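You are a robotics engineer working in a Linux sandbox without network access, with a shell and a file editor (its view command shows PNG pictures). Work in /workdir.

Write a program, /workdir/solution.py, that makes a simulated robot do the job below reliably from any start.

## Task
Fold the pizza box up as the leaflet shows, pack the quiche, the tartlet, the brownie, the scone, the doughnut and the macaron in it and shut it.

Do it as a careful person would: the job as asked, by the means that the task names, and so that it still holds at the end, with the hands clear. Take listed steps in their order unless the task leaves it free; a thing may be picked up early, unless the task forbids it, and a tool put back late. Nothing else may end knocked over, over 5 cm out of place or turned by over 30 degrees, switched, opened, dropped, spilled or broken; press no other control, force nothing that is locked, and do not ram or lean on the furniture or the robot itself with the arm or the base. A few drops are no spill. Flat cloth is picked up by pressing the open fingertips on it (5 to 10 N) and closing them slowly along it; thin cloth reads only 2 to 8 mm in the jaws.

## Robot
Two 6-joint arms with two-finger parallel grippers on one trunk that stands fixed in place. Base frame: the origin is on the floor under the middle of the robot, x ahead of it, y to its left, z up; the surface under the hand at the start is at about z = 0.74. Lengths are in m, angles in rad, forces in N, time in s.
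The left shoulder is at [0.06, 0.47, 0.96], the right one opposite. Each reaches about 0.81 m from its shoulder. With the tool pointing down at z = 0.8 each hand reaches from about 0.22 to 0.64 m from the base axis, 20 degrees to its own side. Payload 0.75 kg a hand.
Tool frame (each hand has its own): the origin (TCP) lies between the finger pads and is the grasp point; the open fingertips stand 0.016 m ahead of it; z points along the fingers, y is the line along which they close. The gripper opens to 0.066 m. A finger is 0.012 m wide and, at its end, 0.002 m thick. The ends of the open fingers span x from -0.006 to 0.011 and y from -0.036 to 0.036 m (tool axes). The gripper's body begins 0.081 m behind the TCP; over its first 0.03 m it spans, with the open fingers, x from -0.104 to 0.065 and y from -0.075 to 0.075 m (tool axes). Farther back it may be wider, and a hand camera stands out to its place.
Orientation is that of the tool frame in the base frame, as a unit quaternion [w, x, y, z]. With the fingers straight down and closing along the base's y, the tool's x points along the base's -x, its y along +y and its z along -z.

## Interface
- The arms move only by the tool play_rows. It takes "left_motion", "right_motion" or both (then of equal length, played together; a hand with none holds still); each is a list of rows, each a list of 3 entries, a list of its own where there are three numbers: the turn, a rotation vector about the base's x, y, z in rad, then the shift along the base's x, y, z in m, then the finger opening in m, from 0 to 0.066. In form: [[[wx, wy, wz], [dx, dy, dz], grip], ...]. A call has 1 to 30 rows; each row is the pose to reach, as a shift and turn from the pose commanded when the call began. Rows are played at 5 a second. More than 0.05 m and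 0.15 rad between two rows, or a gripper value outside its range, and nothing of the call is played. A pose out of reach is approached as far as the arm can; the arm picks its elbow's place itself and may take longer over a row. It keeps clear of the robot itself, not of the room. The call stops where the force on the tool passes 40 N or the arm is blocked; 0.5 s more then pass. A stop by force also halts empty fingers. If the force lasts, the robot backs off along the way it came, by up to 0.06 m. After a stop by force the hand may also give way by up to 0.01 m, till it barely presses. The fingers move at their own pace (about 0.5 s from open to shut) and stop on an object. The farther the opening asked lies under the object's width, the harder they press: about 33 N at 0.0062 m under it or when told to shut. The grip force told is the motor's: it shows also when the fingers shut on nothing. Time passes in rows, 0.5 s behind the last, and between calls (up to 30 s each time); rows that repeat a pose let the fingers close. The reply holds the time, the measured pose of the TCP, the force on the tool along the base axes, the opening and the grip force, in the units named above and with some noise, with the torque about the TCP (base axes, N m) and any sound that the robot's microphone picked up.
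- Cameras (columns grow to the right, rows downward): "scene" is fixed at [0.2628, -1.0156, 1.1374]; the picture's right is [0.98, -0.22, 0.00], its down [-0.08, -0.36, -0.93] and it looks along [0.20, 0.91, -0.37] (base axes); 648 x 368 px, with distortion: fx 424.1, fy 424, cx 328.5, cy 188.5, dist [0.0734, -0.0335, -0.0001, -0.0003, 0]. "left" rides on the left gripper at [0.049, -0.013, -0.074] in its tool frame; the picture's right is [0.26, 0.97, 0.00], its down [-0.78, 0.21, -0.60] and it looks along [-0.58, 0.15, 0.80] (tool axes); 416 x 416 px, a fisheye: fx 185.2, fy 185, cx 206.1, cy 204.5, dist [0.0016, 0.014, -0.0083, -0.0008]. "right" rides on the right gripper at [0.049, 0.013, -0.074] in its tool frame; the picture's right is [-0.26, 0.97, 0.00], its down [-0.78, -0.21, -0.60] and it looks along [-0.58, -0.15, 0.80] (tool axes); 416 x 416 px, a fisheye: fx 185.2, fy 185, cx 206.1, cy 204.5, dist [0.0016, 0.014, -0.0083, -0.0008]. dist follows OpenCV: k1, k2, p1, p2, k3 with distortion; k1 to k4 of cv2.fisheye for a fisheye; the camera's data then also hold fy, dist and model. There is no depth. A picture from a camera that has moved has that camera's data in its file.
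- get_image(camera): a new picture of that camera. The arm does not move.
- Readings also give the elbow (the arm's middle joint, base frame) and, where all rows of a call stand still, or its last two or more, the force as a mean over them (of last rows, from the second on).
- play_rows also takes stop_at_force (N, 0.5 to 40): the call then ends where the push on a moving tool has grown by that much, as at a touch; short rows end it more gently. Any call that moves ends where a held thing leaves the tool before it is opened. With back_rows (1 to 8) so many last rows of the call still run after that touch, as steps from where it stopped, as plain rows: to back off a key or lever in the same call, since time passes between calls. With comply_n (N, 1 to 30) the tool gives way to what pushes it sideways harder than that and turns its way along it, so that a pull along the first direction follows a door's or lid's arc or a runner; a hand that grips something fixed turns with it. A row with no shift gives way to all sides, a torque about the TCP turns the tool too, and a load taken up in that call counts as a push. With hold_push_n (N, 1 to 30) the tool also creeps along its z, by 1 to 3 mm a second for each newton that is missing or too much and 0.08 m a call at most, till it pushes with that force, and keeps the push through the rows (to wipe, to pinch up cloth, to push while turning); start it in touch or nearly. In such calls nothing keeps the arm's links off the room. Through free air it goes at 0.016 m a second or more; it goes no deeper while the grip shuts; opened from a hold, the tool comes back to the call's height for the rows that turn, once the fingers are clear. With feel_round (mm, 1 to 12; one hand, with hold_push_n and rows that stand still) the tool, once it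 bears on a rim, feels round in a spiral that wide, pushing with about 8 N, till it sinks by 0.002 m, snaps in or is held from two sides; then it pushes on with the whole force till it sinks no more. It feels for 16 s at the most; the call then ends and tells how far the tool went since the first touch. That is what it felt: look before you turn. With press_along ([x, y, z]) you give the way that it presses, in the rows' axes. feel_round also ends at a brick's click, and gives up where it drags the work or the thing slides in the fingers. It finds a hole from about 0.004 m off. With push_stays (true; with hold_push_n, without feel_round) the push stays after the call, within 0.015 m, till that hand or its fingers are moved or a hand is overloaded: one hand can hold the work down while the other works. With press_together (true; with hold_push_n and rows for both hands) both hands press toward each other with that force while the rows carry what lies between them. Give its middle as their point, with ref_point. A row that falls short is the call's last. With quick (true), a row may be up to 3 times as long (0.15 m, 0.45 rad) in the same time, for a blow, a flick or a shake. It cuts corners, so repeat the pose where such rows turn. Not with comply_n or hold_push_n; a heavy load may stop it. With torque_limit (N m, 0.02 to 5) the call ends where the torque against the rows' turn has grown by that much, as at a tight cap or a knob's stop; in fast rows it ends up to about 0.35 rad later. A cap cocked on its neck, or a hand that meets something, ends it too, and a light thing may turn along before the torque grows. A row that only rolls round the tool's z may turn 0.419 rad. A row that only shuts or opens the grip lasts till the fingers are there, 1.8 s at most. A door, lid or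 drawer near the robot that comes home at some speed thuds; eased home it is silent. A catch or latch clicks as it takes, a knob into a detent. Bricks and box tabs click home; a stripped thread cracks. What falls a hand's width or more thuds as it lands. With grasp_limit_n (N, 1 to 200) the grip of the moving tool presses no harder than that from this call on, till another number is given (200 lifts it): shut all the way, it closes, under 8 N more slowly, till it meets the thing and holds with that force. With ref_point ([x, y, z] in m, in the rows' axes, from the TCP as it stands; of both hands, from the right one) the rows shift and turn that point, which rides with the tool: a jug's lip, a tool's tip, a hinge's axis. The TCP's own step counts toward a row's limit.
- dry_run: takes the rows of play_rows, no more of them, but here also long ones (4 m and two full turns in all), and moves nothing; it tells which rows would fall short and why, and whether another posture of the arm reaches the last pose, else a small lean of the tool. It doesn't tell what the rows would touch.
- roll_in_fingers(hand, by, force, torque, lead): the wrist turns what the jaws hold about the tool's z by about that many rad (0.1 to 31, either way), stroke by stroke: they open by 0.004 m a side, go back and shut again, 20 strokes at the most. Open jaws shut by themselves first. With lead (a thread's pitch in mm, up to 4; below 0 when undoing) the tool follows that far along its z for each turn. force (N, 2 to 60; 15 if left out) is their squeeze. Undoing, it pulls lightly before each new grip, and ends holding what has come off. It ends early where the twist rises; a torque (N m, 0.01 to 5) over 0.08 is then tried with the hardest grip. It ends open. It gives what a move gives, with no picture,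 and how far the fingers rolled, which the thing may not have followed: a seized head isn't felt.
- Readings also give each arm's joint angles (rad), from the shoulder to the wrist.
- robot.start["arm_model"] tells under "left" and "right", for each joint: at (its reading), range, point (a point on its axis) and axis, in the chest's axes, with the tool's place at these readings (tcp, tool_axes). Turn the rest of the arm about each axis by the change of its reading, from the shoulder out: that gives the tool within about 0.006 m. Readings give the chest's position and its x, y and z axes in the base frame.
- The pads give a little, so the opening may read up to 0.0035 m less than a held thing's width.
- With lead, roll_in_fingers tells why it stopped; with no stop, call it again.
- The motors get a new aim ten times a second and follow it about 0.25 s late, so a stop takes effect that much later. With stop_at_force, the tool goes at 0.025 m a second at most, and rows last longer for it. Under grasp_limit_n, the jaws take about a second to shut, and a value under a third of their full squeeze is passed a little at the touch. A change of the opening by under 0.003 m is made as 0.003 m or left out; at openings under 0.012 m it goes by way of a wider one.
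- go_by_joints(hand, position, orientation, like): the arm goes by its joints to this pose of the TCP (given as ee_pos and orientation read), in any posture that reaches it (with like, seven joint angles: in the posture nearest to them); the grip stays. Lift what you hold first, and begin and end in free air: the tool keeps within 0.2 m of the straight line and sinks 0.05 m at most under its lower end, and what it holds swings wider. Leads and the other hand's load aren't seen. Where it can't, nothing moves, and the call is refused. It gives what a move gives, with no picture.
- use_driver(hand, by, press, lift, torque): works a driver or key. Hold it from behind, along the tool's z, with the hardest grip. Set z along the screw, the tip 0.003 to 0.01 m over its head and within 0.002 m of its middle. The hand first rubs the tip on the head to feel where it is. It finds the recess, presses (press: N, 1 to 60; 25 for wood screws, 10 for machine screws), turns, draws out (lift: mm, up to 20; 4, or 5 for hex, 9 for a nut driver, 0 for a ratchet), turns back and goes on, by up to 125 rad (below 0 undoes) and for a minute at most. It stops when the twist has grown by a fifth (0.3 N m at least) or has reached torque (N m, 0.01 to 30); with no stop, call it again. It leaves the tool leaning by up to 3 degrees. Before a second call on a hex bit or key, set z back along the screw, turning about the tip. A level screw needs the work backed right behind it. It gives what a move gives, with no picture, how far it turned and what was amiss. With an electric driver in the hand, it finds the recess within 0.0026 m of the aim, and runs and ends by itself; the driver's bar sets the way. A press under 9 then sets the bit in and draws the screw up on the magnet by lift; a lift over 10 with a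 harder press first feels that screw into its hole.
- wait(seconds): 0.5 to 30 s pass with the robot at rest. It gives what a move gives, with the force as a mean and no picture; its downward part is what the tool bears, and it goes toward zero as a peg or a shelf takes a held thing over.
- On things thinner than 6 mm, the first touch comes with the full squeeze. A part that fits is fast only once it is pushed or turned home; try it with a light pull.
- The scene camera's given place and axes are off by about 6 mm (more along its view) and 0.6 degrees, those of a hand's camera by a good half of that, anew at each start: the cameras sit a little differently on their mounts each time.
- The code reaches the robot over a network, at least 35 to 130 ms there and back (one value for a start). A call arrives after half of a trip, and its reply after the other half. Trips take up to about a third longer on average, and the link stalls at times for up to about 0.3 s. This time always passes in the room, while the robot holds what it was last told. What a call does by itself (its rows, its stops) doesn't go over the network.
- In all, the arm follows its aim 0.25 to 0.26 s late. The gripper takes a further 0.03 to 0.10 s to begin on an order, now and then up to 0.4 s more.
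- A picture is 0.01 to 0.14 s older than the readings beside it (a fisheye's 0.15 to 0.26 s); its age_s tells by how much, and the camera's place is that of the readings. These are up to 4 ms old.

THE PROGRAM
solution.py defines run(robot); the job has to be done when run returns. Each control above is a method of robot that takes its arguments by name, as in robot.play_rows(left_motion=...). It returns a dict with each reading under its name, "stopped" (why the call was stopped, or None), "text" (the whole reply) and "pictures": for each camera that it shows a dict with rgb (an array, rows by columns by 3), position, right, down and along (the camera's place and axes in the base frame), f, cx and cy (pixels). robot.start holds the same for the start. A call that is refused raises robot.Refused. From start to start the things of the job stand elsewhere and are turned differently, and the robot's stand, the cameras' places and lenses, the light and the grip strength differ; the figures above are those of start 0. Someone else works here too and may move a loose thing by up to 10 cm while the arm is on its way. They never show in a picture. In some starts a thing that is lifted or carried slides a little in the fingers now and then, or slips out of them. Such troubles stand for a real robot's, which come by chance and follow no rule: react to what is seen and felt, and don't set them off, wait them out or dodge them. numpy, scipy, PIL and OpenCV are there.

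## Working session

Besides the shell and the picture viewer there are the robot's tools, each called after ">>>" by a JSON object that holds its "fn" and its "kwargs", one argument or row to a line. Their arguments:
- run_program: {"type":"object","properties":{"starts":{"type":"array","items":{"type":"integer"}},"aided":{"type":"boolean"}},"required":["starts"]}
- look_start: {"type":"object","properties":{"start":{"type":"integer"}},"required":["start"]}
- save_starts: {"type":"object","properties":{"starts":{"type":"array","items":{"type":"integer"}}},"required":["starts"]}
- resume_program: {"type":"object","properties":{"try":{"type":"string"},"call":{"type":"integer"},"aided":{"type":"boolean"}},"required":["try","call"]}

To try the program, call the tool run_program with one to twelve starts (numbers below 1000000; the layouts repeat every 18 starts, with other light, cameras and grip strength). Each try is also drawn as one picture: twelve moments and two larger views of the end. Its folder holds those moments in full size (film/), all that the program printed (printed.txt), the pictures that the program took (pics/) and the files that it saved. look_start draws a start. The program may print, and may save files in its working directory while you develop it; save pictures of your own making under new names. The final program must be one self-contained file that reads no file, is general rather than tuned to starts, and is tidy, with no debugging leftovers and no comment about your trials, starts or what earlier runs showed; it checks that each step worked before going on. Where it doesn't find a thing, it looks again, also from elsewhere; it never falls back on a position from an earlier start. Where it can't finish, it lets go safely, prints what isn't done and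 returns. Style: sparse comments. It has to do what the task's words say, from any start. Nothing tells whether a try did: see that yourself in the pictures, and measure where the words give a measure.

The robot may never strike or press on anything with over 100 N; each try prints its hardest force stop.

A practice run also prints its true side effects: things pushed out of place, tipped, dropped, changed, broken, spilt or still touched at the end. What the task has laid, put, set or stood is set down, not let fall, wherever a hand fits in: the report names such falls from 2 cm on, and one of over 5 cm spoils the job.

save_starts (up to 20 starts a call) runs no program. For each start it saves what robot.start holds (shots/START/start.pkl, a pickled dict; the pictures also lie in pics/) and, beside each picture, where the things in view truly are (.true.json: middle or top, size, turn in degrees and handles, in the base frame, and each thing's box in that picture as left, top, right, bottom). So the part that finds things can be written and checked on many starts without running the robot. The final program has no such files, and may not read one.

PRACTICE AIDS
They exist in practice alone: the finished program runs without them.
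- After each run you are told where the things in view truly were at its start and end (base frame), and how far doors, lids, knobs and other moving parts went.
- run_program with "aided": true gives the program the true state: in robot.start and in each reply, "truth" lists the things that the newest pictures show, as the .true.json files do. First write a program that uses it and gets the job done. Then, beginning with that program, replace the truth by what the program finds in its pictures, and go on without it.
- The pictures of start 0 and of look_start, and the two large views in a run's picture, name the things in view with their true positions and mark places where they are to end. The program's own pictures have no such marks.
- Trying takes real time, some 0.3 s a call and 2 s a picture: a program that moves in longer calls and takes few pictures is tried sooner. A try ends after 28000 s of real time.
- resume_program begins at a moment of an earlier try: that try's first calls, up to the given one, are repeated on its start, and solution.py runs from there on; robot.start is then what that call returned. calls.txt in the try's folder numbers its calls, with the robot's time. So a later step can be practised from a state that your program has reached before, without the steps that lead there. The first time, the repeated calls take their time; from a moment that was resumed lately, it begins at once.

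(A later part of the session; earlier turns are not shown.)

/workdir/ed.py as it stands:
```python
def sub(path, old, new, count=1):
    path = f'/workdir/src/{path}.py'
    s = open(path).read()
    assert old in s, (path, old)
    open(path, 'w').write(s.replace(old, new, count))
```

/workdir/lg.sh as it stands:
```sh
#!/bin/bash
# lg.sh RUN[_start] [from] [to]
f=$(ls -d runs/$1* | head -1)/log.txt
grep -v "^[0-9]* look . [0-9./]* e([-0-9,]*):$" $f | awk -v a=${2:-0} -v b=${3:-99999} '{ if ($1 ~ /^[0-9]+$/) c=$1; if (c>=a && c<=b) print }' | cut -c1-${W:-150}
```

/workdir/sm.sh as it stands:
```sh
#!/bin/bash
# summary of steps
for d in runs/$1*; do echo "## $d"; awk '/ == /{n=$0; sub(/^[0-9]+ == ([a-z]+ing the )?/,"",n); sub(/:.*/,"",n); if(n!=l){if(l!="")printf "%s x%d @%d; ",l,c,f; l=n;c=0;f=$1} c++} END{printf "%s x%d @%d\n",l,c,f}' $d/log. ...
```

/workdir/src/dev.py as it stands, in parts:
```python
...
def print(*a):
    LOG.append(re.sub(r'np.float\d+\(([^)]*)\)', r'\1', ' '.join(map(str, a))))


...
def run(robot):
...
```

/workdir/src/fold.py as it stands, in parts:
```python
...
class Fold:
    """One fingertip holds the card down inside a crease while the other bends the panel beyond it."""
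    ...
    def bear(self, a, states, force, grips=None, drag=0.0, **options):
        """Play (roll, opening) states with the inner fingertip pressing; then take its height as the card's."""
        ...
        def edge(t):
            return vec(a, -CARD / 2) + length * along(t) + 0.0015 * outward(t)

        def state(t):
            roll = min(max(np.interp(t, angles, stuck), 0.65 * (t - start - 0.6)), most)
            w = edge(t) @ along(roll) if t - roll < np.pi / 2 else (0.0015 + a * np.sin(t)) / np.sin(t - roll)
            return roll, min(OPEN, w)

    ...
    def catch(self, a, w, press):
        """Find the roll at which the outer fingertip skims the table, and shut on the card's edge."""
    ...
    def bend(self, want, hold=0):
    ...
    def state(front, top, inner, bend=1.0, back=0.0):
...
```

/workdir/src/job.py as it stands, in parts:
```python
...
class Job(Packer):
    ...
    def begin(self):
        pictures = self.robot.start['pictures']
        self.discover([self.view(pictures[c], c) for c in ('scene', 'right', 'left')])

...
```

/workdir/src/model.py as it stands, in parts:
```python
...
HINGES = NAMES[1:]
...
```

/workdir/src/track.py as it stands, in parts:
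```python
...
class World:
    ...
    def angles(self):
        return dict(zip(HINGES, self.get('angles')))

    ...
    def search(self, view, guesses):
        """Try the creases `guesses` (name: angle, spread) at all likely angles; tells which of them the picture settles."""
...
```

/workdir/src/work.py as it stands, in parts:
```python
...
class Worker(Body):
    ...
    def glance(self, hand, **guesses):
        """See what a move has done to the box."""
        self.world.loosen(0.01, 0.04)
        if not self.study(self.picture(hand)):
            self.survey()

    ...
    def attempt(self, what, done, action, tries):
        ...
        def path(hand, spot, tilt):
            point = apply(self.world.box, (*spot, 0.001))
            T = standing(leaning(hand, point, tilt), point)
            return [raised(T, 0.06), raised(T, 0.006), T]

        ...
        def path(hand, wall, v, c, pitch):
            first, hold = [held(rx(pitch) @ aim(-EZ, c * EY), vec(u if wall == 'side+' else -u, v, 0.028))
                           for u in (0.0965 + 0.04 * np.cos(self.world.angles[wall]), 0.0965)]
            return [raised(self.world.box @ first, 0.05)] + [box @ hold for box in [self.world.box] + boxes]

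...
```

```bash
cd /workdir; python3 - <<'E'
import sys; sys.path.insert(0,'/workdir')
from ed import sub
sub('fold', """    def bend(self, want, hold=0):
        job, hand, arm, press = self.job, self.hand, self.arm, 27
""", """    def bend(self, want, hold, effort):
        \"\"\"One stroke; `effort` adds newtons to the press and the squeeze that lift a flat panel by its edge.\"\"\"
        job, hand, arm, press = self.job, self.hand, self.arm, 27
""")
sub('fold', "below = self.catch(a, w, press) - state(last)[0]", "below = self.catch(a, w, press + effort) - state(last)[0]")
sub('fold', """                angles, squeeze = np.r_[last, np.linspace(last, last + 0.31, 9)], np.interp(last - self.start, [0.07, 0.38, 0.69], [14, 9, 5])
""", """                angles = np.r_[last, np.linspace(last, last + 0.31, 22 if last < 0.2 else 9)]
                squeeze = np.interp(last - self.start, [0.07, 0.38, 0.69], [15 + effort, 9 + effort, 5])
""")
sub('fold', "self.bear(a, states, press, grips, 10 * (self.flat and last < 1.2), grasp_limit_n=float(squeeze))",
 "self.bear(a, states, press + effort * (last < 0.8), grips, 10 * (self.flat and last < 1.2), grasp_limit_n=float(squeeze))")
sub('job', """        Fold(self, name, *how).bend(want, hold)
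""", """        effort = 2.5 * (self.catches[name] % 3) * (self.world.angles[name] < 0.1)
        self.catches[name] += flat
        Fold(self, name, *how).bend(want, hold, effort)
""")
sub('job', "self.touch_ups = dict.fromkeys(HINGES, 0)", "self.touch_ups, self.catches = dict.fromkeys(HINGES, 0), dict.fromkeys(HINGES, 0)")
sub('job', "partial(action, name), 12", "partial(action, name), 16")
sub('job', "partial(self.side, name), 12)", "partial(self.side, name), 16)")
sub('devlog', "    if B.arm['right'].grip > 0", "    vars(B).setdefault('catches', dict.fromkeys(HINGES, 0))\n    if B.arm['right'].grip > 0")
sub('work', "def glance(self, hand, **guesses):", "def glance(self, hand):")
E
cat > src/x9.py <<'E'


def job(robot):
    B = begin(robot, Job)
    steps = B.steps()
    last = 'side+' if robot.count < 100 else 'wing+'
    steps = steps[:[s[0] for s in steps].index('folding the ' + last) + 1]
    if robot.count > 100:
        steps = steps[-2:]
    print('LEFT', [s[0] for s in dropwhile(lambda step: B.attempt(*step), steps)])
E
./mk.py x9 113_start35@491 | cut -c1-80
```

```text
/workdir/runs/113_start35 491 ['clock']
```

>>> {"fn": "resume_program", "kwargs": {
  "try": "113_start35",
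  "call": 491,
  "aided": true
}}

```text
start 35: the program ran to its end; ended at 983 s after 119 calls; force stops 0; side effects: tartbox right dust is still touched; picture: runs/120_start35/film.png
truly, at the start (base frame, m): pizza box middle [0.394, -0.216, 0.741], turned 166.0 degrees; quiche middle [0.491, 0.295, 0.759], turned -146.0 degrees; pizza box inside top [0.394, -0.217, 0.743], turned 166.0 degrees; tartlet middle [0.423, 0.249, 0.759], turned -146.0 degrees; brownie middle [0.537, 0.226, 0.76], turned -146.0 degrees; scone middle [0.469, 0.181, 0.763], turned -146.0 degrees; doughnut middle [0.582, 0.158, 0.761], turned -146.0 degrees; macaron middle [0.514, 0.113, 0.761], turned -146.0 degrees; pizza box right front ear middle [0.306, -0.063, 0.741], turned to -0.0 degrees (shut 90.0, open 0.0); pizza box right side middle [0.276, -0.187, 0.741], turned to 0.0 degrees (shut 90.0, open 0.0); pizza box front wall middle [0.424, -0.092, 0.741], turned to -0.0 degrees (shut 90.0, open 0.0); pizza box wall top middle [0.431, -0.065, 0.741], turned to -0.0 degrees (shut 90.0, open 0.0); pizza box inner wall middle [0.437, -0.038, 0.741], turned to 0.0 degrees (shut 90.0, open 0.0); pastry board middle [0.503, 0.204, 0.745], turned -146.0 degrees; pizza box right back ear middle [0.247, -0.31, 0.741], turned to 0.0 degrees (shut 90.0, open 0.0); pizza box left front ear middle [0.542, -0.12, 0.741], turned to -0.0 degrees (shut 90.0, open 0.0)
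truly, at the end (base frame, m): pizza box middle [0.4, -0.108, 0.742], turned 155.0 degrees; quiche middle [0.491, 0.295, 0.759], turned -146.0 degrees; pizza box inside top [0.399, -0.109, 0.743], turned 155.0 degrees; tartlet middle [0.423, 0.249, 0.759], turned -146.0 degrees; brownie middle [0.537, 0.226, 0.76], turned -146.0 degrees; scone middle [0.469, 0.181, 0.763], turned -146.0 degrees; macaron middle [0.514, 0.113, 0.761], turned -146.0 degrees; pizza box left lid wing middle [0.376, -0.375, 0.761], turned to 89.6 degrees (shut 90.0, open 0.0); pizza box lid middle [0.294, -0.332, 0.741], turned to 0.0 degrees (shut 90.0, open 0.0); pizza box back wall middle [0.346, -0.222, 0.742], turned to -0.0 degrees (shut 90.0, open 0.0); pizza box left back ear middle [0.42, -0.227, 0.767], turned to 88.8 degrees (shut 90.0, open 0.0); pizza box right lid wing middle [0.208, -0.296, 0.761], turned to 85.6 degrees (shut 90.0, open 0.0); pizza box lid flap middle [0.248, -0.429, 0.759], turned to 58.0 degrees (shut 90.0, open 0.0); pizza box right back ear middle [0.296, -0.167, 0.767], turned to 90.7 degrees (shut 90.0, open 0.0); pizza box left side middle [0.487, -0.149, 0.767], turned to 89.1 degrees (shut 90.0, open 0.0); pizza box right side middle [0.312, -0.066, 0.767], turned to 89.1 degrees (shut 90.0, open 0.0)
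truly, parts that move: pizza box right front ear turns from 90 (shut) to 0 (open) degrees: -0 at the start, -0 to -0 on the way, -0 at the end; pizza box right side turns from 90 (shut) to 0 (open) degrees: 0 at the start, 0 to 89.2 on the way, 89.1 at the end; pizza box front wall turns from 90 (shut) to 0 (open) degrees: -0 at the start, -0 to 89.4 on the way, 89.4 at the end; pizza box wall top turns from 90 (shut) to 0 (open) degrees: -0 at the start, -0 to 88.9 on the way, 88.9 at the end; pizza box inner wall turns from 90 (shut) to 0 (open) degrees: 0 at the start, 0 to 90.3 on the way, 90.3 at the end; pizza box right back ear turns from 90 (shut) to 0 (open) degrees: 0 at the start, 0 to 90.8 on the way, 90.7 at the end; pizza box left front ear turns from 90 (shut) to 0 (open) degrees: -0 at the start, -0 to -0 on the way, -0 at the end; pizza box lid flap turns from 90 (shut) to 0 (open) degrees: 58.1 at the start, 57.4 to 62.7 on the way, 58 at the end
610 calls, cpu 14
  doubts {'side-': (87, 87)}
  stop right in row 3 (right hand): the held thing left the tool;
  stop right in row 3 (right hand): the held thing left the tool;
LEFT []
```

```bash
cd /workdir; python3 t42.py 120; grep -h 'bend\|catch' runs/120*/log.txt | sed 's/.*F(/(/' | tr '\n' ' '
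```

```text
## 120_start35
491 wing- c/d3a13 4:3/d-3a15 22:0/d16a15 =0
512 wing- c/d3a14 4:4/d-1a14 22:22/d-1a14 40:41/d0a15 57:59/d0a15 =26
529 wing- 59:57/d0a24 90:98/d6a23 122:129/d10a19 153:147/d3a18 157:155/d3a18 =85
544 wing+ c/d1a16 4:4/d-2a16 22:4/d18a17 =4
564 wing+ c/d1a16 4:7/d-3a16 22:26/d-2a16 40:45/d-1a16 57:64/d0a18>3 =29
584 wing+ 58:60/d6a19 89:97/d10a20 108:117/d10a21 =63
596 wing+ 93:88/d3a38 125:111/d0a38 156:154/d4a38 172:167/d1a37 =90
(-2,-0,25) (-12,-3,30) (-3,-1,17) (3,3,19) (-10,-2,25) (-11,-2,27) (-11,-0,28) (-9,-0,25) (0,1,23) (2,1,20) (-3,1,19) (-7,1,22) (-4,1,23) (5,-1,14) (11,-4,24) (1,-1,29) (6,2,17) (12,-2,23) (12,-0,25) (15,1,29) (10,1,21) (5,2,18) (6,4,18) (7,3,14) (4,2,19) (6,1,19) (5,2,22) (8,2,22) 
```

```bash
cd /workdir; ./mk.py main
```

```text
(no output)
```

>>> {"fn": "run_program", "kwargs": {
  "starts": [53,23,24,26,27,32],
  "aided": true
}}

```text
start 53: the program ran to its end; ended at 1310 s after 803 calls; force stops 0; side effects: none; picture: runs/121_start53/film.png
truly, at the start (base frame, m): pizza box middle [0.394, -0.216, 0.741], turned 166.0 degrees; quiche middle [0.491, 0.295, 0.759], turned -146.0 degrees; pizza box inside top [0.394, -0.217, 0.743], turned 166.0 degrees; tartlet middle [0.423, 0.249, 0.759], turned -146.0 degrees; brownie middle [0.537, 0.226, 0.76], turned -146.0 degrees; scone middle [0.469, 0.181, 0.763], turned -146.0 degrees; doughnut middle [0.582, 0.158, 0.761], turned -146.0 degrees; macaron middle [0.514, 0.113, 0.761], turned -146.0 degrees; pizza box right front ear middle [0.306, -0.063, 0.741], turned to -0.0 degrees (shut 90.0, open 0.0); pizza box right side middle [0.276, -0.187, 0.741], turned to 0.0 degrees (shut 90.0, open 0.0); pizza box front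 wall middle [0.424, -0.092, 0.741], turned to -0.0 degrees (shut 90.0, open 0.0); pizza box wall top middle [0.431, -0.065, 0.741], turned to -0.0 degrees (shut 90.0, open 0.0); pizza box inner wall middle [0.437, -0.038, 0.741], turned to 0.0 degrees (shut 90.0, open 0.0); pastry board middle [0.503, 0.204, 0.745], turned -146.0 degrees; pizza box right back ear middle [0.247, -0.31, 0.741], turned to 0.0 degrees (shut 90.0, open 0.0); pizza box left front ear middle [0.542, -0.12, 0.741], turned to -0.0 degrees (shut 90.0, open 0.0)
truly, at the end (base frame, m): pizza box middle [0.368, -0.046, 0.741], turned -180.0 degrees; pizza box inside top [0.368, -0.048, 0.743], turned -180.0 degrees; pizza box right back ear middle [0.3, -0.145, 0.767], turned to 89.4 degrees (shut 90.0, open 0.0); pizza box back wall middle [0.369, -0.149, 0.767], turned to 87.6 degrees (shut 90.0, open 0.0); pizza box lid middle [0.368, -0.054, 0.788], turned to 94.4 degrees (shut 90.0, open 0.0); pizza box right lid wing middle [0.278, -0.051, 0.768], turned to 93.1 degrees (shut 90.0, open 0.0); pizza box wall top middle [0.368, 0.052, 0.792], turned to 88.8 degrees (shut 90.0, open 0.0); pastry board middle [0.503, 0.204, 0.745], turned -146.0 degrees; pizza box right side middle [0.272, -0.047, 0.767], turned to 89.6 degrees (shut 90.0, open 0.0); pizza box front wall middle [0.368, 0.055, 0.767], turned to 89.4 degrees (shut 90.0, open 0.0); pizza box inner wall middle [0.368, 0.048, 0.767], turned to 90.3 degrees (shut 90.0, open 0.0); pizza box left side middle [0.465, -0.046, 0.767], turned to 89.6 degrees (shut 90.0, open 0.0)
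truly, parts that move: pizza box right front ear turns from 90 (shut) to 0 (open) degrees: -0 at the start, -6.8 to 172 on the way, 89.6 at the end; pizza box right side turns from 90 (shut) to 0 (open) degrees: 0 at the start, 0 to 137.9 on the way, 89.6 at the end; pizza box front wall turns from 90 (shut) to 0 (open) degrees: -0 at the start, -0.8 to 91.3 on the way, 89.4 at the end; pizza box wall top turns from 90 (shut) to 0 (open) degrees: -0 at the start, -0.3 to 96.3 on the way, 88.8 at the end; pizza box inner wall turns from 90 (shut) to 0 (open) degrees: 0 at the start, 0 to 109.8 on the way, 90.3 at the end; pizza box right back ear turns from 90 (shut) to 0 (open) degrees: 0 at the start, -6.8 to 172 on the way, 89.4 at the end; pizza box left front ear turns from 90 (shut) to 0 (open) degrees: -0 at the start, -4.7 to 172 on the way, 89.6 at the end; pizza box back wall turns from 90 (shut) to 0 (open) degrees: -0 at the start, -2.1 to 90.6 on the way, 87.6 at the end
803 calls, cpu 110
  shapes (169, 84.0, 89.0, 85.0) (130, 69.0, 51.0, 69.0)
  lid edges 80 80
  shapes (180, 88.0, 94.0, 85.0) (137, 83.0, 42.0, 66.0)
LEFT []

start 23: the program ran to its end; ended at 1170 s after 726 calls; force stops 0; side effects: none; picture: runs/121_start23/film.png
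truly, at the start (base frame, m): pizza box middle [0.439, -0.247, 0.741], turned -169.0 degrees; quiche middle [0.44, 0.303, 0.759], turned -122.0 degrees; pizza box inside top [0.44, -0.249, 0.743], turned -169.0 degrees; tartlet middle [0.397, 0.233, 0.759], turned -122.0 degrees; brownie middle [0.51, 0.26, 0.76], turned -122.0 degrees; scone middle [0.467, 0.19, 0.763], turned -122.0 degrees; doughnut middle [0.58, 0.217, 0.761], turned -122.0 degrees; macaron middle [0.537, 0.147, 0.761], turned -122.0 degrees; pastry board middle [0.489, 0.225, 0.745], turned -122.0 degrees; pizza box right front ear middle [0.295, -0.146, 0.741], turned to -0.0 degrees (shut 90.0, open 0.0); pizza box inner wall middle [0.404, -0.068, 0.741], turned to 0.0 degrees (shut 90.0, open 0.0); pizza box wall top middle [0.409, -0.095, 0.741], turned to -0.0 degrees (shut 90.0, open 0.0); pizza box front wall middle [0.415, -0.123, 0.741], turned to -0.0 degrees (shut 90.0, open 0.0); pizza box right side middle [0.32, -0.271, 0.741], turned to 0.0 degrees (shut 90.0, open 0.0); pizza box left front ear middle [0.534, -0.098, 0.741], turned to -0.0 degrees (shut 90.0, open 0.0); pizza box left side middle [0.559, -0.224, 0.741], turned to 0.0 degrees (shut 90.0, open 0.0)
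truly, at the end (base frame, m): pizza box middle [0.36, -0.041, 0.741], turned 180.0 degrees; pizza box inside top [0.36, -0.043, 0.743], turned 180.0 degrees; pizza box right back ear middle [0.291, -0.139, 0.767], turned to 89.4 degrees (shut 90.0, open 0.0); pizza box back wall middle [0.359, -0.143, 0.767], turned to 87.6 degrees (shut 90.0, open 0.0); pastry board middle [0.489, 0.225, 0.745], turned -122.0 degrees; pizza box lid middle [0.36, -0.048, 0.788], turned to 94.4 degrees (shut 90.0, open 0.0); pizza box right lid wing middle [0.269, -0.045, 0.768], turned to 93.8 degrees (shut 90.0, open 0.0); pizza box wall top middle [0.36, 0.058, 0.792], turned to 90.1 degrees (shut 90.0, open 0.0); pizza box right side middle [0.263, -0.04, 0.767], turned to 89.6 degrees (shut 90.0, open 0.0); pizza box front wall middle [0.36, 0.061, 0.767], turned to 89.4 degrees (shut 90.0, open 0.0); pizza box inner wall middle [0.36, 0.054, 0.767], turned to 89.1 degrees (shut 90.0, open 0.0); pizza box left side middle [0.456, -0.041, 0.767], turned to 89.6 degrees (shut 90.0, open 0.0)
truly, parts that move: pizza box right front ear turns from 90 (shut) to 0 (open) degrees: -0 at the start, -5.8 to 172 on the way, 89.6 at the end; pizza box inner wall turns from 90 (shut) to 0 (open) degrees: 0 at the start, 0 to 109.1 on the way, 89.1 at the end; pizza box wall top turns from 90 (shut) to 0 (open) degrees: -0 at the start, -0.3 to 97.7 on the way, 90.1 at the end; pizza box front wall turns from 90 (shut) to 0 (open) degrees: -0 at the start, -0.2 to 91 on the way, 89.4 at the end; pizza box right side turns from 90 (shut) to 0 (open) degrees: 0 at the start, 0 to 137.4 on the way, 89.6 at the end; pizza box left front ear turns from 90 (shut) to 0 (open) degrees: -0 at the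 start, -3.9 to 172 on the way, 89.6 at the end; pizza box left side turns from 90 (shut) to 0 (open) degrees: 0 at the start, 0 to 136.5 on the way, 89.6 at the end; pizza box back wall turns from 90 (shut) to 0 (open) degrees: -0 at the start, -1.1 to 90.5 on the way, 87.6 at the end
726 calls, cpu 94
  stop left in row 3 (left hand): the held thing left the tool; 
  stop right in row 1 (left hand): the held thing left the tool; 
  shapes (182, 88.0, 93.0, 85.0) (111, 83.0, 79.0, 87.0)
LEFT []

start 24: the program ran to its end; ended at 1171 s after 734 calls; force stops 0; side effects: none; picture: runs/121_start24/film.png
truly, at the start (base frame, m): pizza box middle [0.497, -0.192, 0.741], turned -169.0 degrees; quiche middle [0.533, 0.101, 0.759], turned 4.0 degrees; pizza box inside top [0.497, -0.193, 0.743], turned -169.0 degrees; tartlet middle [0.615, 0.106, 0.759], turned 4.0 degrees; brownie middle [0.528, 0.183, 0.76], turned 4.0 degrees; scone middle [0.61, 0.188, 0.763], turned 4.0 degrees; doughnut middle [0.523, 0.265, 0.761], turned 4.0 degrees; macaron middle [0.604, 0.27, 0.761], turned 4.0 degrees; pizza box right front ear middle [0.353, -0.09, 0.741], turned to -0.0 degrees (shut 90.0, open 0.0); pastry board middle [0.569, 0.185, 0.745], turned 4.0 degrees; pizza box right side middle [0.378, -0.215, 0.741], turned to 0.0 degrees (shut 90.0, open 0.0); pizza box wall top middle [0.467, -0.039, 0.741], turned to -0.0 degrees (shut 90.0, open 0.0); pizza box inner wall middle [0.461, -0.012, 0.741], turned to 0.0 degrees (shut 90.0, open 0.0); pizza box front wall middle [0.472, -0.067, 0.741], turned to -0.0 degrees (shut 90.0, open 0.0); pizza box right back ear middle [0.402, -0.339, 0.741], turned to 0.0 degrees (shut 90.0, open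 0.0)
truly, at the end (base frame, m): pizza box inside top [0.361, -0.052, 0.743], turned 179.0 degrees; pizza box back wall middle [0.36, -0.153, 0.767], turned to 87.6 degrees (shut 90.0, open 0.0); pizza box lid middle [0.361, -0.057, 0.788], turned to 94.4 degrees (shut 90.0, open 0.0); pizza box wall top middle [0.362, 0.049, 0.791], turned to 92.9 degrees (shut 90.0, open 0.0); pizza box right lid wing middle [0.268, -0.053, 0.768], turned to 87.9 degrees (shut 90.0, open 0.0); pizza box right side middle [0.264, -0.049, 0.767], turned to 89.6 degrees (shut 90.0, open 0.0); pizza box front wall middle [0.362, 0.052, 0.767], turned to 89.4 degrees (shut 90.0, open 0.0); pizza box inner wall middle [0.362, 0.045, 0.767], turned to 86.3 degrees (shut 90.0, open 0.0); pizza box left side middle [0.458, -0.051, 0.767], turned to 89.6 degrees (shut 90.0, open 0.0); pastry board middle [0.569, 0.185, 0.745], turned 4.0 degrees
truly, parts that move: pizza box right front ear turns from 90 (shut) to 0 (open) degrees: -0 at the start, -6.8 to 171.6 on the way, 89.6 at the end; pizza box right side turns from 90 (shut) to 0 (open) degrees: 0 at the start, 0 to 137.8 on the way, 89.6 at the end; pizza box wall top turns from 90 (shut) to 0 (open) degrees: -0 at the start, -0.3 to 97.6 on the way, 92.9 at the end; pizza box inner wall turns from 90 (shut) to 0 (open) degrees: 0 at the start, 0 to 110.6 on the way, 86.3 at the end; pizza box front wall turns from 90 (shut) to 0 (open) degrees: -0 at the start, -0 to 91.2 on the way, 89.4 at the end; pizza box right back ear turns from 90 (shut) to 0 (open) degrees: 0 at the start, -6.7 to 172 on the way, 89.5 at the end; pizza box back wall turns from 90 (shut) to 0 (open) degrees: -0 at the start, -1.3 to 90.5 on the way,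 87.6 at the end; pizza box left side turns from 90 (shut) to 0 (open) degrees: 0 at the start, 0 to 138.4 on the way, 89.6 at the end
734 calls, cpu 98
  lid edges 38 38
  stop left in row 3 (left hand): the held thing left the tool; 
  shapes (180, 89.0, 93.0, 85.0) (180, 117.0, 64.0, 105.0)
LEFT []

start 26: the program ran to its end; ended at 1322 s after 832 calls; force stops 0; side effects: none; picture: runs/121_start26/film.png
truly, at the start (base frame, m): pizza box middle [0.327, -0.091, 0.741], turned -168.0 degrees; quiche middle [0.392, 0.179, 0.759], turned -23.0 degrees; pizza box inside top [0.328, -0.093, 0.743], turned -168.0 degrees; tartlet middle [0.468, 0.147, 0.759], turned -23.0 degrees; brownie middle [0.424, 0.254, 0.76], turned -23.0 degrees; scone middle [0.5, 0.222, 0.763], turned -23.0 degrees; doughnut middle [0.456, 0.33, 0.761], turned -23.0 degrees; macaron middle [0.532, 0.298, 0.761], turned -23.0 degrees; pizza box left side middle [0.446, -0.067, 0.741], turned to 0.0 degrees (shut 90.0, open 0.0); pizza box front wall middle [0.302, 0.033, 0.741], turned to -0.0 degrees (shut 90.0, open 0.0); pastry board middle [0.462, 0.238, 0.745], turned -23.0 degrees; pizza box wall top middle [0.296, 0.061, 0.741], turned to -0.0 degrees (shut 90.0, open 0.0); pizza box left front ear middle [0.421, 0.058, 0.741], turned to -0.0 degrees (shut 90.0, open 0.0); pizza box right side middle [0.208, -0.116, 0.741], turned to 0.0 degrees (shut 90.0, open 0.0); pizza box back wall middle [0.353, -0.215, 0.741], turned to -0.0 degrees (shut 90.0, open 0.0); pizza box inner wall middle [0.29, 0.088, 0.741], turned to 0.0 degrees (shut 90.0, open 0.0)
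truly, at the end (base frame, m): pizza box middle [0.366, -0.044, 0.741], turned 180.0 degrees; pizza box inside top [0.366, -0.046, 0.743], turned 180.0 degrees; pizza box right back ear middle [0.297, -0.142, 0.767], turned to 89.5 degrees (shut 90.0, open 0.0); pizza box back wall middle [0.366, -0.147, 0.767], turned to 87.6 degrees (shut 90.0, open 0.0); pastry board middle [0.462, 0.238, 0.745], turned -23.0 degrees; pizza box lid middle [0.366, -0.051, 0.788], turned to 94.4 degrees (shut 90.0, open 0.0); pizza box wall top middle [0.366, 0.054, 0.791], turned to 90.8 degrees (shut 90.0, open 0.0); pizza box right lid wing middle [0.274, -0.048, 0.768], turned to 90.6 degrees (shut 90.0, open 0.0); pizza box right side middle [0.269, -0.044, 0.767], turned to 89.6 degrees (shut 90.0, open 0.0); pizza box front wall middle [0.366, 0.058, 0.767], turned to 89.4 degrees (shut 90.0, open 0.0); pizza box inner wall middle [0.366, 0.05, 0.767], turned to 88.3 degrees (shut 90.0, open 0.0); pizza box left side middle [0.463, -0.045, 0.767], turned to 89.6 degrees (shut 90.0, open 0.0)
truly, parts that move: pizza box left side turns from 90 (shut) to 0 (open) degrees: 0 at the start, 0 to 138.8 on the way, 89.6 at the end; pizza box front wall turns from 90 (shut) to 0 (open) degrees: -0 at the start, -0.4 to 91.3 on the way, 89.4 at the end; pizza box wall top turns from 90 (shut) to 0 (open) degrees: -0 at the start, -0.3 to 97.9 on the way, 90.8 at the end; pizza box left front ear turns from 90 (shut) to 0 (open) degrees: -0 at the start, -8.8 to 172 on the way, 89.6 at the end; pizza box right side turns from 90 (shut) to 0 (open) degrees: 0 at the start, 0 to 137.5 on the way, 89.6 at the end; pizza box back wall turns from 90 (shut) to 0 (open) degrees: -0 at the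 start, -2.9 to 90.8 on the way, 87.6 at the end; pizza box inner wall turns from 90 (shut) to 0 (open) degrees: 0 at the start, 0 to 110 on the way, 88.3 at the end; pizza box left back ear turns from 90 (shut) to 0 (open) degrees: 0 at the start, -8.8 to 172 on the way, 89.5 at the end
832 calls, cpu 104
  stop left in row 3 (left hand): the held thing left the tool; 
  stop left in row 1 (left hand): the held thing left the tool; 
  shapes (196, 95.0, 84.0, 87.0) (120, 42.0, 1.0, 55.0)
LEFT []

start 27: the program ran to its end; ended at 1308 s after 814 calls; force stops 0; side effects: none; picture: runs/121_start27/film.png
truly, at the start (base frame, m): pizza box middle [0.45, -0.125, 0.741], turned -176.0 degrees; quiche middle [0.624, 0.323, 0.759], turned 153.0 degrees; pizza box inside top [0.45, -0.126, 0.743], turned -176.0 degrees; tartlet middle [0.551, 0.361, 0.759], turned 153.0 degrees; brownie middle [0.586, 0.25, 0.76], turned 153.0 degrees; scone middle [0.513, 0.288, 0.763], turned 153.0 degrees; doughnut middle [0.548, 0.177, 0.761], turned 153.0 degrees; macaron middle [0.476, 0.215, 0.761], turned 153.0 degrees; pizza box right front ear middle [0.319, -0.006, 0.741], turned to -0.0 degrees (shut 90.0, open 0.0); pizza box right side middle [0.328, -0.133, 0.741], turned to 0.0 degrees (shut 90.0, open 0.0); pizza box front wall middle [0.44, 0.002, 0.741], turned to -0.0 degrees (shut 90.0, open 0.0); pizza box wall top middle [0.438, 0.03, 0.741], turned to -0.0 degrees (shut 90.0, open 0.0); pizza box inner wall middle [0.436, 0.058, 0.741], turned to 0.0 degrees (shut 90.0, open 0.0); pastry board middle [0.55, 0.269, 0.745], turned 153.0 degrees; pizza box right back ear middle [0.338, -0.259, 0.741], turned to 0.0 degrees (shut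 90.0, open 0.0); pizza box left front ear middle [0.562, 0.011, 0.741], turned to -0.0 degrees (shut 90.0, open 0.0)
truly, at the end (base frame, m): pizza box inside top [0.368, -0.051, 0.743], turned 179.0 degrees; pizza box back wall middle [0.366, -0.152, 0.767], turned to 87.6 degrees (shut 90.0, open 0.0); pizza box wall top middle [0.37, 0.049, 0.792], turned to 89.6 degrees (shut 90.0, open 0.0); pizza box lid middle [0.368, -0.056, 0.788], turned to 94.4 degrees (shut 90.0, open 0.0); pizza box front wall middle [0.37, 0.052, 0.767], turned to 89.5 degrees (shut 90.0, open 0.0); pizza box right lid wing middle [0.275, -0.052, 0.768], turned to 87.9 degrees (shut 90.0, open 0.0); pastry board middle [0.55, 0.269, 0.745], turned 153.0 degrees; pizza box inner wall middle [0.37, 0.046, 0.767], turned to 90.6 degrees (shut 90.0, open 0.0); pizza box right side middle [0.271, -0.047, 0.767], turned to 89.6 degrees (shut 90.0, open 0.0); pizza box left side middle [0.465, -0.052, 0.767], turned to 89.6 degrees (shut 90.0, open 0.0)
truly, parts that move: pizza box right front ear turns from 90 (shut) to 0 (open) degrees: -0 at the start, -8.6 to 169.2 on the way, 89.6 at the end; pizza box right side turns from 90 (shut) to 0 (open) degrees: 0 at the start, 0 to 138.8 on the way, 89.6 at the end; pizza box front wall turns from 90 (shut) to 0 (open) degrees: -0 at the start, -0 to 90.6 on the way, 89.5 at the end; pizza box wall top turns from 90 (shut) to 0 (open) degrees: -0 at the start, -0.2 to 97.3 on the way, 89.6 at the end; pizza box inner wall turns from 90 (shut) to 0 (open) degrees: 0 at the start, 0 to 110.7 on the way, 90.6 at the end; pizza box right back ear turns from 90 (shut) to 0 (open) degrees: 0 at the start, -8.6 to 172 on the way, 89.5 at the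 end; pizza box left front ear turns from 90 (shut) to 0 (open) degrees: -0 at the start, -5.9 to 172 on the way, 89.6 at the end; pizza box back wall turns from 90 (shut) to 0 (open) degrees: -0 at the start, -2.1 to 90.6 on the way, 87.6 at the end
814 calls, cpu 107
  doubts {'wing+': (92, 92)}
  lid edges 32 32
  shapes (199, 89.0, 93.0, 85.0) (157, 94.0, 85.0, 87.0)
LEFT []

start 32: the program ran to its end; ended at 1607 s after 974 calls; force stops 1, the hardest at 45 N; side effects: none; picture: runs/121_start32/film.png
truly, at the start (base frame, m): pizza box middle [0.448, -0.256, 0.741], turned 166.0 degrees; quiche middle [0.541, 0.11, 0.759], turned 98.0 degrees; pizza box inside top [0.448, -0.258, 0.743], turned 166.0 degrees; tartlet middle [0.529, 0.192, 0.759], turned 98.0 degrees; brownie middle [0.459, 0.099, 0.76], turned 98.0 degrees; scone middle [0.448, 0.18, 0.763], turned 98.0 degrees; doughnut middle [0.378, 0.087, 0.761], turned 98.0 degrees; macaron middle [0.367, 0.168, 0.761], turned 98.0 degrees; pizza box right front ear middle [0.36, -0.103, 0.741], turned to -0.0 degrees (shut 90.0, open 0.0); pizza box right side middle [0.33, -0.227, 0.741], turned to 0.0 degrees (shut 90.0, open 0.0); pizza box front wall middle [0.478, -0.133, 0.741], turned to -0.0 degrees (shut 90.0, open 0.0); pizza box wall top middle [0.485, -0.106, 0.741], turned to -0.0 degrees (shut 90.0, open 0.0); pizza box inner wall middle [0.492, -0.078, 0.741], turned to 0.0 degrees (shut 90.0, open 0.0); pizza box right back ear middle [0.3, -0.35, 0.741], turned to 0.0 degrees (shut 90.0, open 0.0); pizza box back wall middle [0.418, -0.379, 0.741], turned to -0.0 degrees (shut 90.0, open 0.0); pizza box left front ear middle [0.596, -0.161, 0.741],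 turned to -0.0 degrees (shut 90.0, open 0.0)
truly, at the end (base frame, m): pizza box middle [0.376, -0.005, 0.741], turned 178.0 degrees; quiche middle [0.418, -0.062, 0.752], turned 101.0 degrees; pizza box inside top [0.376, -0.007, 0.743], turned 178.0 degrees; tartlet middle [0.341, -0.066, 0.752], turned 53.0 degrees; brownie middle [0.416, -0.011, 0.753], turned 93.0 degrees; scone middle [0.34, -0.012, 0.756], turned 77.0 degrees; doughnut middle [0.417, 0.039, 0.754], turned 56.0 degrees; macaron middle [0.342, 0.039, 0.754], turned 49.0 degrees; pizza box lid flap middle [0.368, -0.24, 0.947], turned to 39.6 degrees (shut 90.0, open 0.0); pizza box right lid wing middle [0.279, -0.181, 0.853], turned to 91.6 degrees (shut 90.0, open 0.0); pizza box lid middle [0.37, -0.199, 0.841], turned to 45.8 degrees (shut 90.0, open 0.0); pizza box left lid wing middle [0.464, -0.187, 0.853], turned to 83.6 degrees (shut 90.0, open 0.0); pizza box right back ear middle [0.304, -0.102, 0.767], turned to 87.9 degrees (shut 90.0, open 0.0); pizza box back wall middle [0.372, -0.131, 0.749], turned to 16.5 degrees (shut 90.0, open 0.0); pizza box right front ear middle [0.311, 0.096, 0.767], turned to 89.6 degrees (shut 90.0, open 0.0); pizza box wall top middle [0.379, 0.094, 0.792], turned to 90.3 degrees (shut 90.0, open 0.0)
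truly, parts that move: pizza box right front ear turns from 90 (shut) to 0 (open) degrees: -0 at the start, -8.9 to 172 on the way, 89.6 at the end; pizza box right side turns from 90 (shut) to 0 (open) degrees: 0 at the start, 0 to 138.9 on the way, 89.3 at the end; pizza box front wall turns from 90 (shut) to 0 (open) degrees: -0 at the start, -0 to 91.3 on the way, 89.4 at the end; pizza box wall top turns from 90 (shut) to 0 (open) degrees: -0 at the start, -0.3 to 98.3 on the way, 90.3 at the end; pizza box inner wall turns from 90 (shut) to 0 (open) degrees: 0 at the start, 0 to 109.5 on the way, 88.9 at the end; pizza box right back ear turns from 90 (shut) to 0 (open) degrees: 0 at the start, -8.8 to 172 on the way, 87.9 at the end; pizza box back wall turns from 90 (shut) to 0 (open) degrees: -0 at the start, -2.3 to 90.5 on the way, 16.5 at the end; pizza box left front ear turns from 90 (shut) to 0 (open) degrees: -0 at the start, -4.9 to 172 on the way, 89.6 at the end
974 calls, cpu 144
  shapes (208, 40.0, 20.0, 53.0) (207, 29.0, 34.0, 35.0)
shutting the lid: the box is not seen
  shapes (87, 33.0, 27.0, 68.0) (87, 21.0, 42.0, 51.0)
LEFT ['shutting the lid']
```

```bash
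cd /workdir; ./sm.sh 121; cat > t49.py <<'E'
import sys,glob,re,subprocess,collections
out=subprocess.run(f"for r in {' '.join(sys.argv[1:])}; do python3 t42.py $r F; done",shell=True,capture_output=True,text=True).stdout
res=collections.OrderedDict()
for l in out.splitlines():
    if l.startswith('##'): cur=l[3:]; res[cur]=collections.OrderedDict(); continue
    p=l.split(); name=p[1]
    toks=[k for k in p[2:] if ':' in k]
    lost=[i for i,k in enumerate(toks) if int(re.search(r'/d(-?\d+)',k)[1])>=13]
    nc=sum(k.startswith('c/') for k in p[2:])
    res[cur].setdefault(name,[]).append(('c'*(nc-1))+(str(lost[0]) if lost else '.' if toks else 'x'))
for k,v in res.items(): print(k.ljust(12),'  '.join(f'{n}:{"".join(x)}'.ljust(12) for n,x in v.items()))
E
python3 t49.py 121
```

```text
## runs/121_start23
box x1 @0; side- x4 @0; side+ x4 @97; back ear- x1 @175; back ear+ x1 @202; front ear+ x1 @224; front ear- x1 @252; front wall x2 @276; flap x2 @391; wing- x3 @435; wing+ x3 @489; back wall x1 @550; quiche x1 @583; tartlet x1 @595; brownie x1 @607; scone x1 @621; doughnut x2 @633; macaron x1 @653; lid x1 @665
      1 LEFT []
      1 packing the doughnut: it has moved
10
## runs/121_start24
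box x1 @0; side- x4 @0; side+ x4 @98; back ear- x1 @177; back ear+ x1 @202; front ear+ x2 @229; front ear- x1 @282; front wall x2 @307; flap x2 @420; wing- x2 @464; wing+ x3 @506; back wall x1 @560; quiche x1 @591; tartlet x1 @603; brownie x1 @617; scone x1 @631; doughnut x1 @645; macaron x1 @657; lid x1 @671
      1 LEFT []
      1 folding the front ear+: the ear is in the way
12
## runs/121_start26
box x1 @0; side- x5 @0; side+ x5 @109; back ear- x1 @216; back ear+ x1 @241; front ear+ x1 @272; front ear- x1 @297; front wall x2 @330; flap x2 @461; wing- x4 @512; wing+ x5 @575; back wall x1 @667; quiche x1 @697; tartlet x1 @709; brownie x1 @721; scone x1 @733; doughnut x1 @745; macaron x1 @758; lid x1 @772
      1 LEFT []
      1 folding the front ear-: row 16 (row 16: the arm would meet the other arm; short by 0.037 m and 0.017 rad)
14
## runs/121_start27
box x1 @0; side- x4 @0; side+ x5 @94; back ear- x2 @187; back ear+ x1 @234; front ear+ x1 @253; front ear- x1 @277; front wall x2 @303; flap x2 @417; wing- x4 @461; wing+ x4 @530; back wall x3 @612; quiche x1 @680; tartlet x1 @692; brownie x1 @705; scone x1 @718; doughnut x1 @732; macaron x1 @746; lid x1 @759
      1 LEFT []
5
## runs/121_start32
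box x1 @0; side- x5 @0; side+ x4 @136; back ear- x1 @221; back ear+ x2 @248; front ear+ x1 @304; front ear- x1 @326; front wall x2 @354; flap x2 @467; wing- x3 @510; wing+ x2 @566; back wall x3 @610; quiche x1 @677; tartlet x1 @691; brownie x1 @705; scone x1 @719; doughnut x1 @732; macaron x1 @745; lid x5 @759
      1 LEFT ['shutting the lid']
      1 shutting the lid: stopped in row 6 (right hand): the force on the tool passed its limit at 45 N (the readings 
      2 shutting the lid: the box is not seen
      1 shutting the lid: the flap is outside
      1 shutting the lid: the lid is stuck
10
## runs/121_start53
box x1 @0; side- x4 @0; side+ x5 @80; back ear- x2 @183; back ear+ x1 @231; front ear+ x1 @252; front ear- x1 @276; front wall x3 @302; flap x2 @455; wing- x3 @506; wing+ x3 @559; back wall x1 @616; quiche x1 @647; tartlet x1 @659; brownie x1 @671; scone x1 @685; doughnut x1 @698; macaron x1 @712; lid x2 @724
      1 LEFT []
      1 locking the front wall: the card does not give way
7
121_start23  side-:.       side+:.       flap:.        wing-:.       wing+:3.    
121_start24  side-:.       side+:.       flap:.        wing-:.       wing+:.     
121_start26  side-:.1      side+:.       flap:.        wing-:1.      wing+:122   
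121_start27  side-:.       side+:2.      flap:.        wing-:12.     wing+:3.    
121_start32  side-:.       side+:.       flap:.        wing-:.       wing+:.     
121_start53  side-:.       side+:.       flap:.        wing-:.       wing+:.     
```

```bash
cd /workdir; W=200 ./lg.sh 121_start32 610 677 | grep -v '^  doubts' | head -40; echo ...; W=200 ./lg.sh 121_start32 759 870 | grep -v '^  doubts'
```

```text
610 look r 0.71/251 e(4,-4,0) [be-~82 !] [w+~85 lead 27]: w+=86 flap=47 box(411,-127,742,-28,t0)
610 == folding the back wall:
  chose right side- 0 -1 0.0 cost 0.00 strain 0.00
613 look r 0.77/173 e(5,-4,-0) [fe+~83 !] [fe-~80 !] [be-~82 !] [inner~99 !]:
617 put at [ 0.367 -0.082  0.   ]: box(364,-80,742,0,t0) r(0,1,1) w40 g0 F(-0,-0,-1)
618 look r 0.86/192 e(4,-2,-1) [fe+~83 !] [fe-~80 !] [be-~81 !] [inner~99 !]:
  chose left 0.6 cost 0.60 strain 0.00
623 look l 0.89/311 e(5,-1,-1) [fe+~84 !] [fe-~82 !] [inner~100 !]:
628 on wall: l(-3,-1,1) w66 g0 F(0,-1,14)
  chose right -1 0.0 cost 0.45 strain 0.45
631 look r 0.60/235 e(4,-6,-0) [fe+~84 !] [fe-~82 !] [inner~100 !]:
633 gripped: r(1,-0,-1) w10 g0 F(-1,1,1)
634 lifted: flap=44 r(1,-0,1) w2 g14 F(2,-1,1)
637 look r 0.62/276 e(4,-8,1) [fe+~84 !] [fe-~82 !] [inner~100 !] [back~3 lead -1] [lid~10 lead -1 !]:
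637 == folding the back wall:
  chose left 0.6 cost 0.60 strain 0.00
642 look l 0.92/285 e(4,-2,-0) [fe-~83 !] [inner~99 !]:
646 on wall: l(-2,0,-2) w66 g0 F(0,-1,13)
  chose right -1 0.0 cost 0.39 strain 0.39
649 look r 0.68/238 e(4,-6,1) [fe-~83 !] [inner~99 !]:
651 gripped: r(0,1,-0) w14 g0 F(-2,0,1)
652 lifted: r(-1,0,1) w2 g13 F(2,2,-0)
655 look r 0.67/282 e(4,-7,0) [fe+~85 !] [fe-~83 !] [inner~99 !] [back~6 lead 61] [lid~9 lead 64 !]:
655 == folding the back wall:
  chose left 0.6 cost 0.60 strain 0.00
660 look l 0.93/280 e(4,-4,-0) [fe+~84 !] [fe-~83 !] [inner~98 !]:
663 on wall: l(0,1,-2) w66 g0 F(2,-1,11)
  chose right -1 0.0 cost 0.37 strain 0.37
666 look r 0.70/240 e(5,-6,0) [fe+~84 !] [fe-~83 !] [inner~98 !]:
668 gripped: r(1,1,2) w13 g0 F(2,-1,-1)
669 lifted: r(-2,-1,1) w2 g14 F(0,-0,1)
672 look r 0.64/288 e(3,-6,-0) [fe+~84 !] [fe-~83 !] [inner~98 !] [back~9 lead 56] [lid~6 lead 59 !]:
677 see quiche 0.98 (545,104,750) e(4,-6) z759 tilt0
677 see tartlet 0.82 (533,185,750) e(4,-7) z759 tilt0
677 see brownie 0.99 (465,94,750) e(6,-5) z760 tilt0 turn e-2
677 see scone 0.98 (453,175,750) e(5,-5) z763 tilt0
677 see doughnut 0.99 (384,82,750) e(6,-5) z761 tilt0
677 see macaron 1.00 (374,164,750) e(7,-4) z761 tilt0
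677 == packing the quiche:
  chose left 0.3 0.75 cost 1.66 strain 0.96
...
759 look l 0.95/261 e(3,-2,-1) [inner~99 !]:
759 see macaron 1.00 (330,-40,743) e(3,-1) z754 tilt0
759 == shutting the lid:
  chose left 0.6 cost 0.60 strain 0.00
762 look l 0.93/288 e(3,-2,-1) [inner~99 !]:
767 on wall: l(0,-0,-1) w66 g0 F(3,-6,12)
  chose right -1 0.0 cost 0.00 strain 0.00
772 lid 17 11: lid=2 box(361,-80,742,-1,t0) r(0,-2,-0) w0 g16 F(1,-1,-2)
773 lid 57 11: lid=10 r(-0,0,3) w0 g16 F(-0,-0,-2)
774 lid 63 11: back=62 r(1,-2,-2) w0 g16 F(-2,-1,1)
775 lid 72 11: back=68 lid=3 r(2,-2,-2) w0 g16 F(-2,-3,1)
776 lid 89 11: back=85 r(2,-2,-1) w0 g16 F(-2,-4,2)
777 lid 90 20: back=90 lid=15 r(1,-1,0) w66 g0 F(1,-1,-2)
778 lid 90 53: lid=48 r(1,1,2) w66 g0 F(-0,-4,-0)
780 lid 90 65: be-=90 w+=87 lid=58 box(360,-76,741,-1,t0) r(-0,3,4) w66 g0 F(-1,-3,1)
  chose left -1 0.0 cost 0.83 strain 0.83
783 look l 0.91/247 e(4,-3,-1) [be-~84 !]:
  lid edges 29 30
788 on lid: be+=89 back=86 lid=76 flap=17 box(364,-74,741,-2,t0) l(7,7,-1) w66 g4 F(2,8,6) r(4,1,7) w66 g0 F(-2,-7,3)
789 step (w48): flap=32 box(368,-79,741,-2,t0) l(10,11,-1) w52 g9 F(3,12,6)
790 step (w42): flap=52 box(369,-81,747,-2,t3) l(11,4,8) w49 g30 F(1,15,8)
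791 step (w35): flap=69 box(370,-82,752,-2,t6) l(11,-0,12) w47 g30 F(2,16,9)
792 look l 0.84/223 e(-3,-2,0) [be-~81 !] [inner~99 !] [back~92 !] [lid~67 !] [flap~95 !]:
793 step (w34): lid=84 flap=66 box(373,-88,754,-2,t7) l(9,5,-2) w48 g32 F(0,25,12)
794 step (w34): box(373,-90,747,-2,t3) l(8,5,-4) w48 g32 F(1,23,10)
795 step (w30): lid=86 flap=43 l(6,10,-6) w51 g32 F(-0,24,6)
796 step (w60): back=88 flap=18 box(366,-83,741,-2,t0) l(3,4,-5) w62 g6 F(-1,8,2)
797 look l 0.49/67 0.39/236 0.21/195 e(2,1,-1) [inner~99 !] [flap~33 lead 0 !]:
shutting the lid: the flap is outside
  shapes (153, 96.0, 47.0, 2.0) (128, 81.0, 85.0, 88.0)
811 look l 0.78/395 e(8,5,-1) [inner~98 !] [lid~47 !] [flap~2 !]: w-=92 lid=62 flap=28 box(359,-91,741,-1,t0)
811 == shutting the lid:
  chose left 0.6 cost 0.60 strain 0.00
817 look l 0.79/220 e(7,3,-1) [inner~98 !] [lid~46 !] [flap~2 !]:
  touch -4
823 on wall: l(-1,1,-0) w66 g0 F(-0,2,13)
  chose right -1 0.0 cost 0.00 strain 0.00
  stop right in row 6 (right hand): the force on the tool passed 
shutting the lid: stopped in row 6 (right hand): the force on the tool passed its limit at 45 N (the readings are from after the stop); the commanded pose is now the measured one
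  shapes (212, 45.0, 14.0, 33.0) (197, 49.0, 11.0, 64.0)
843 look l 0.85/350 e(8,-7,-1) [w+~91 !] [inner~99 !] [lid~14 !] [flap~33 !]: w+=86 lid=46 flap=40
843 == shutting the lid:
  chose left 0.6 cost 0.60 strain 0.00
849 look l 0.81/277 e(7,-5,-0) [inner~99 !] [lid~12 !] [flap~28 !]:
852 on wall: l(1,2,-2) w66 g0 F(-1,-1,11)
  chose right -1 0.0 cost 0.00 strain 0.00
858 lid 57 11: lid=53 r(-0,-2,2) w0 g0 F(-1,-1,-2)
859 lid 63 11: be+=92 back=29 lid=62 r(-0,-0,-2) w0 g0 F(-2,-1,1)
860 lid 72 11: back=47 lid=70 r(2,-4,5) w0 g0 F(-5,-10,13)
861 lid 89 11: be+=96 be-=95 box(366,-85,741,-2,t0) r(9,-13,2) w0 g0 F(-8,-18,16)
862 lid 90 20: be+=100 be-=99 back=39 lid=76 r(11,-8,8) w64 g0 F(-2,-16,17)
863 lid 90 53: be+=97 be-=96 box(363,-22,741,-3,t0) r(-7,10,-3) w66 g0 F(-1,-3,0)
865 lid 90 65: be+=92 be-=90 box(364,-16,741,-2,t0) r(-4,6,-1) w66 g0 F(-1,-3,2)
  chose left -1 0.15 cost 2.16 strain 1.18
868 look l 0.22/219 0.25/245 0.28/235 LOST e(2,-81,-0) [be+~84 !] [be-~82 !] [inner~99 !] [back~89 !] [lid~60 !]:
shutting the lid: the box is not seen
  shapes (179, 30.0, 31.0, 63.0) (178, 19.0, 43.0, 37.0)
```

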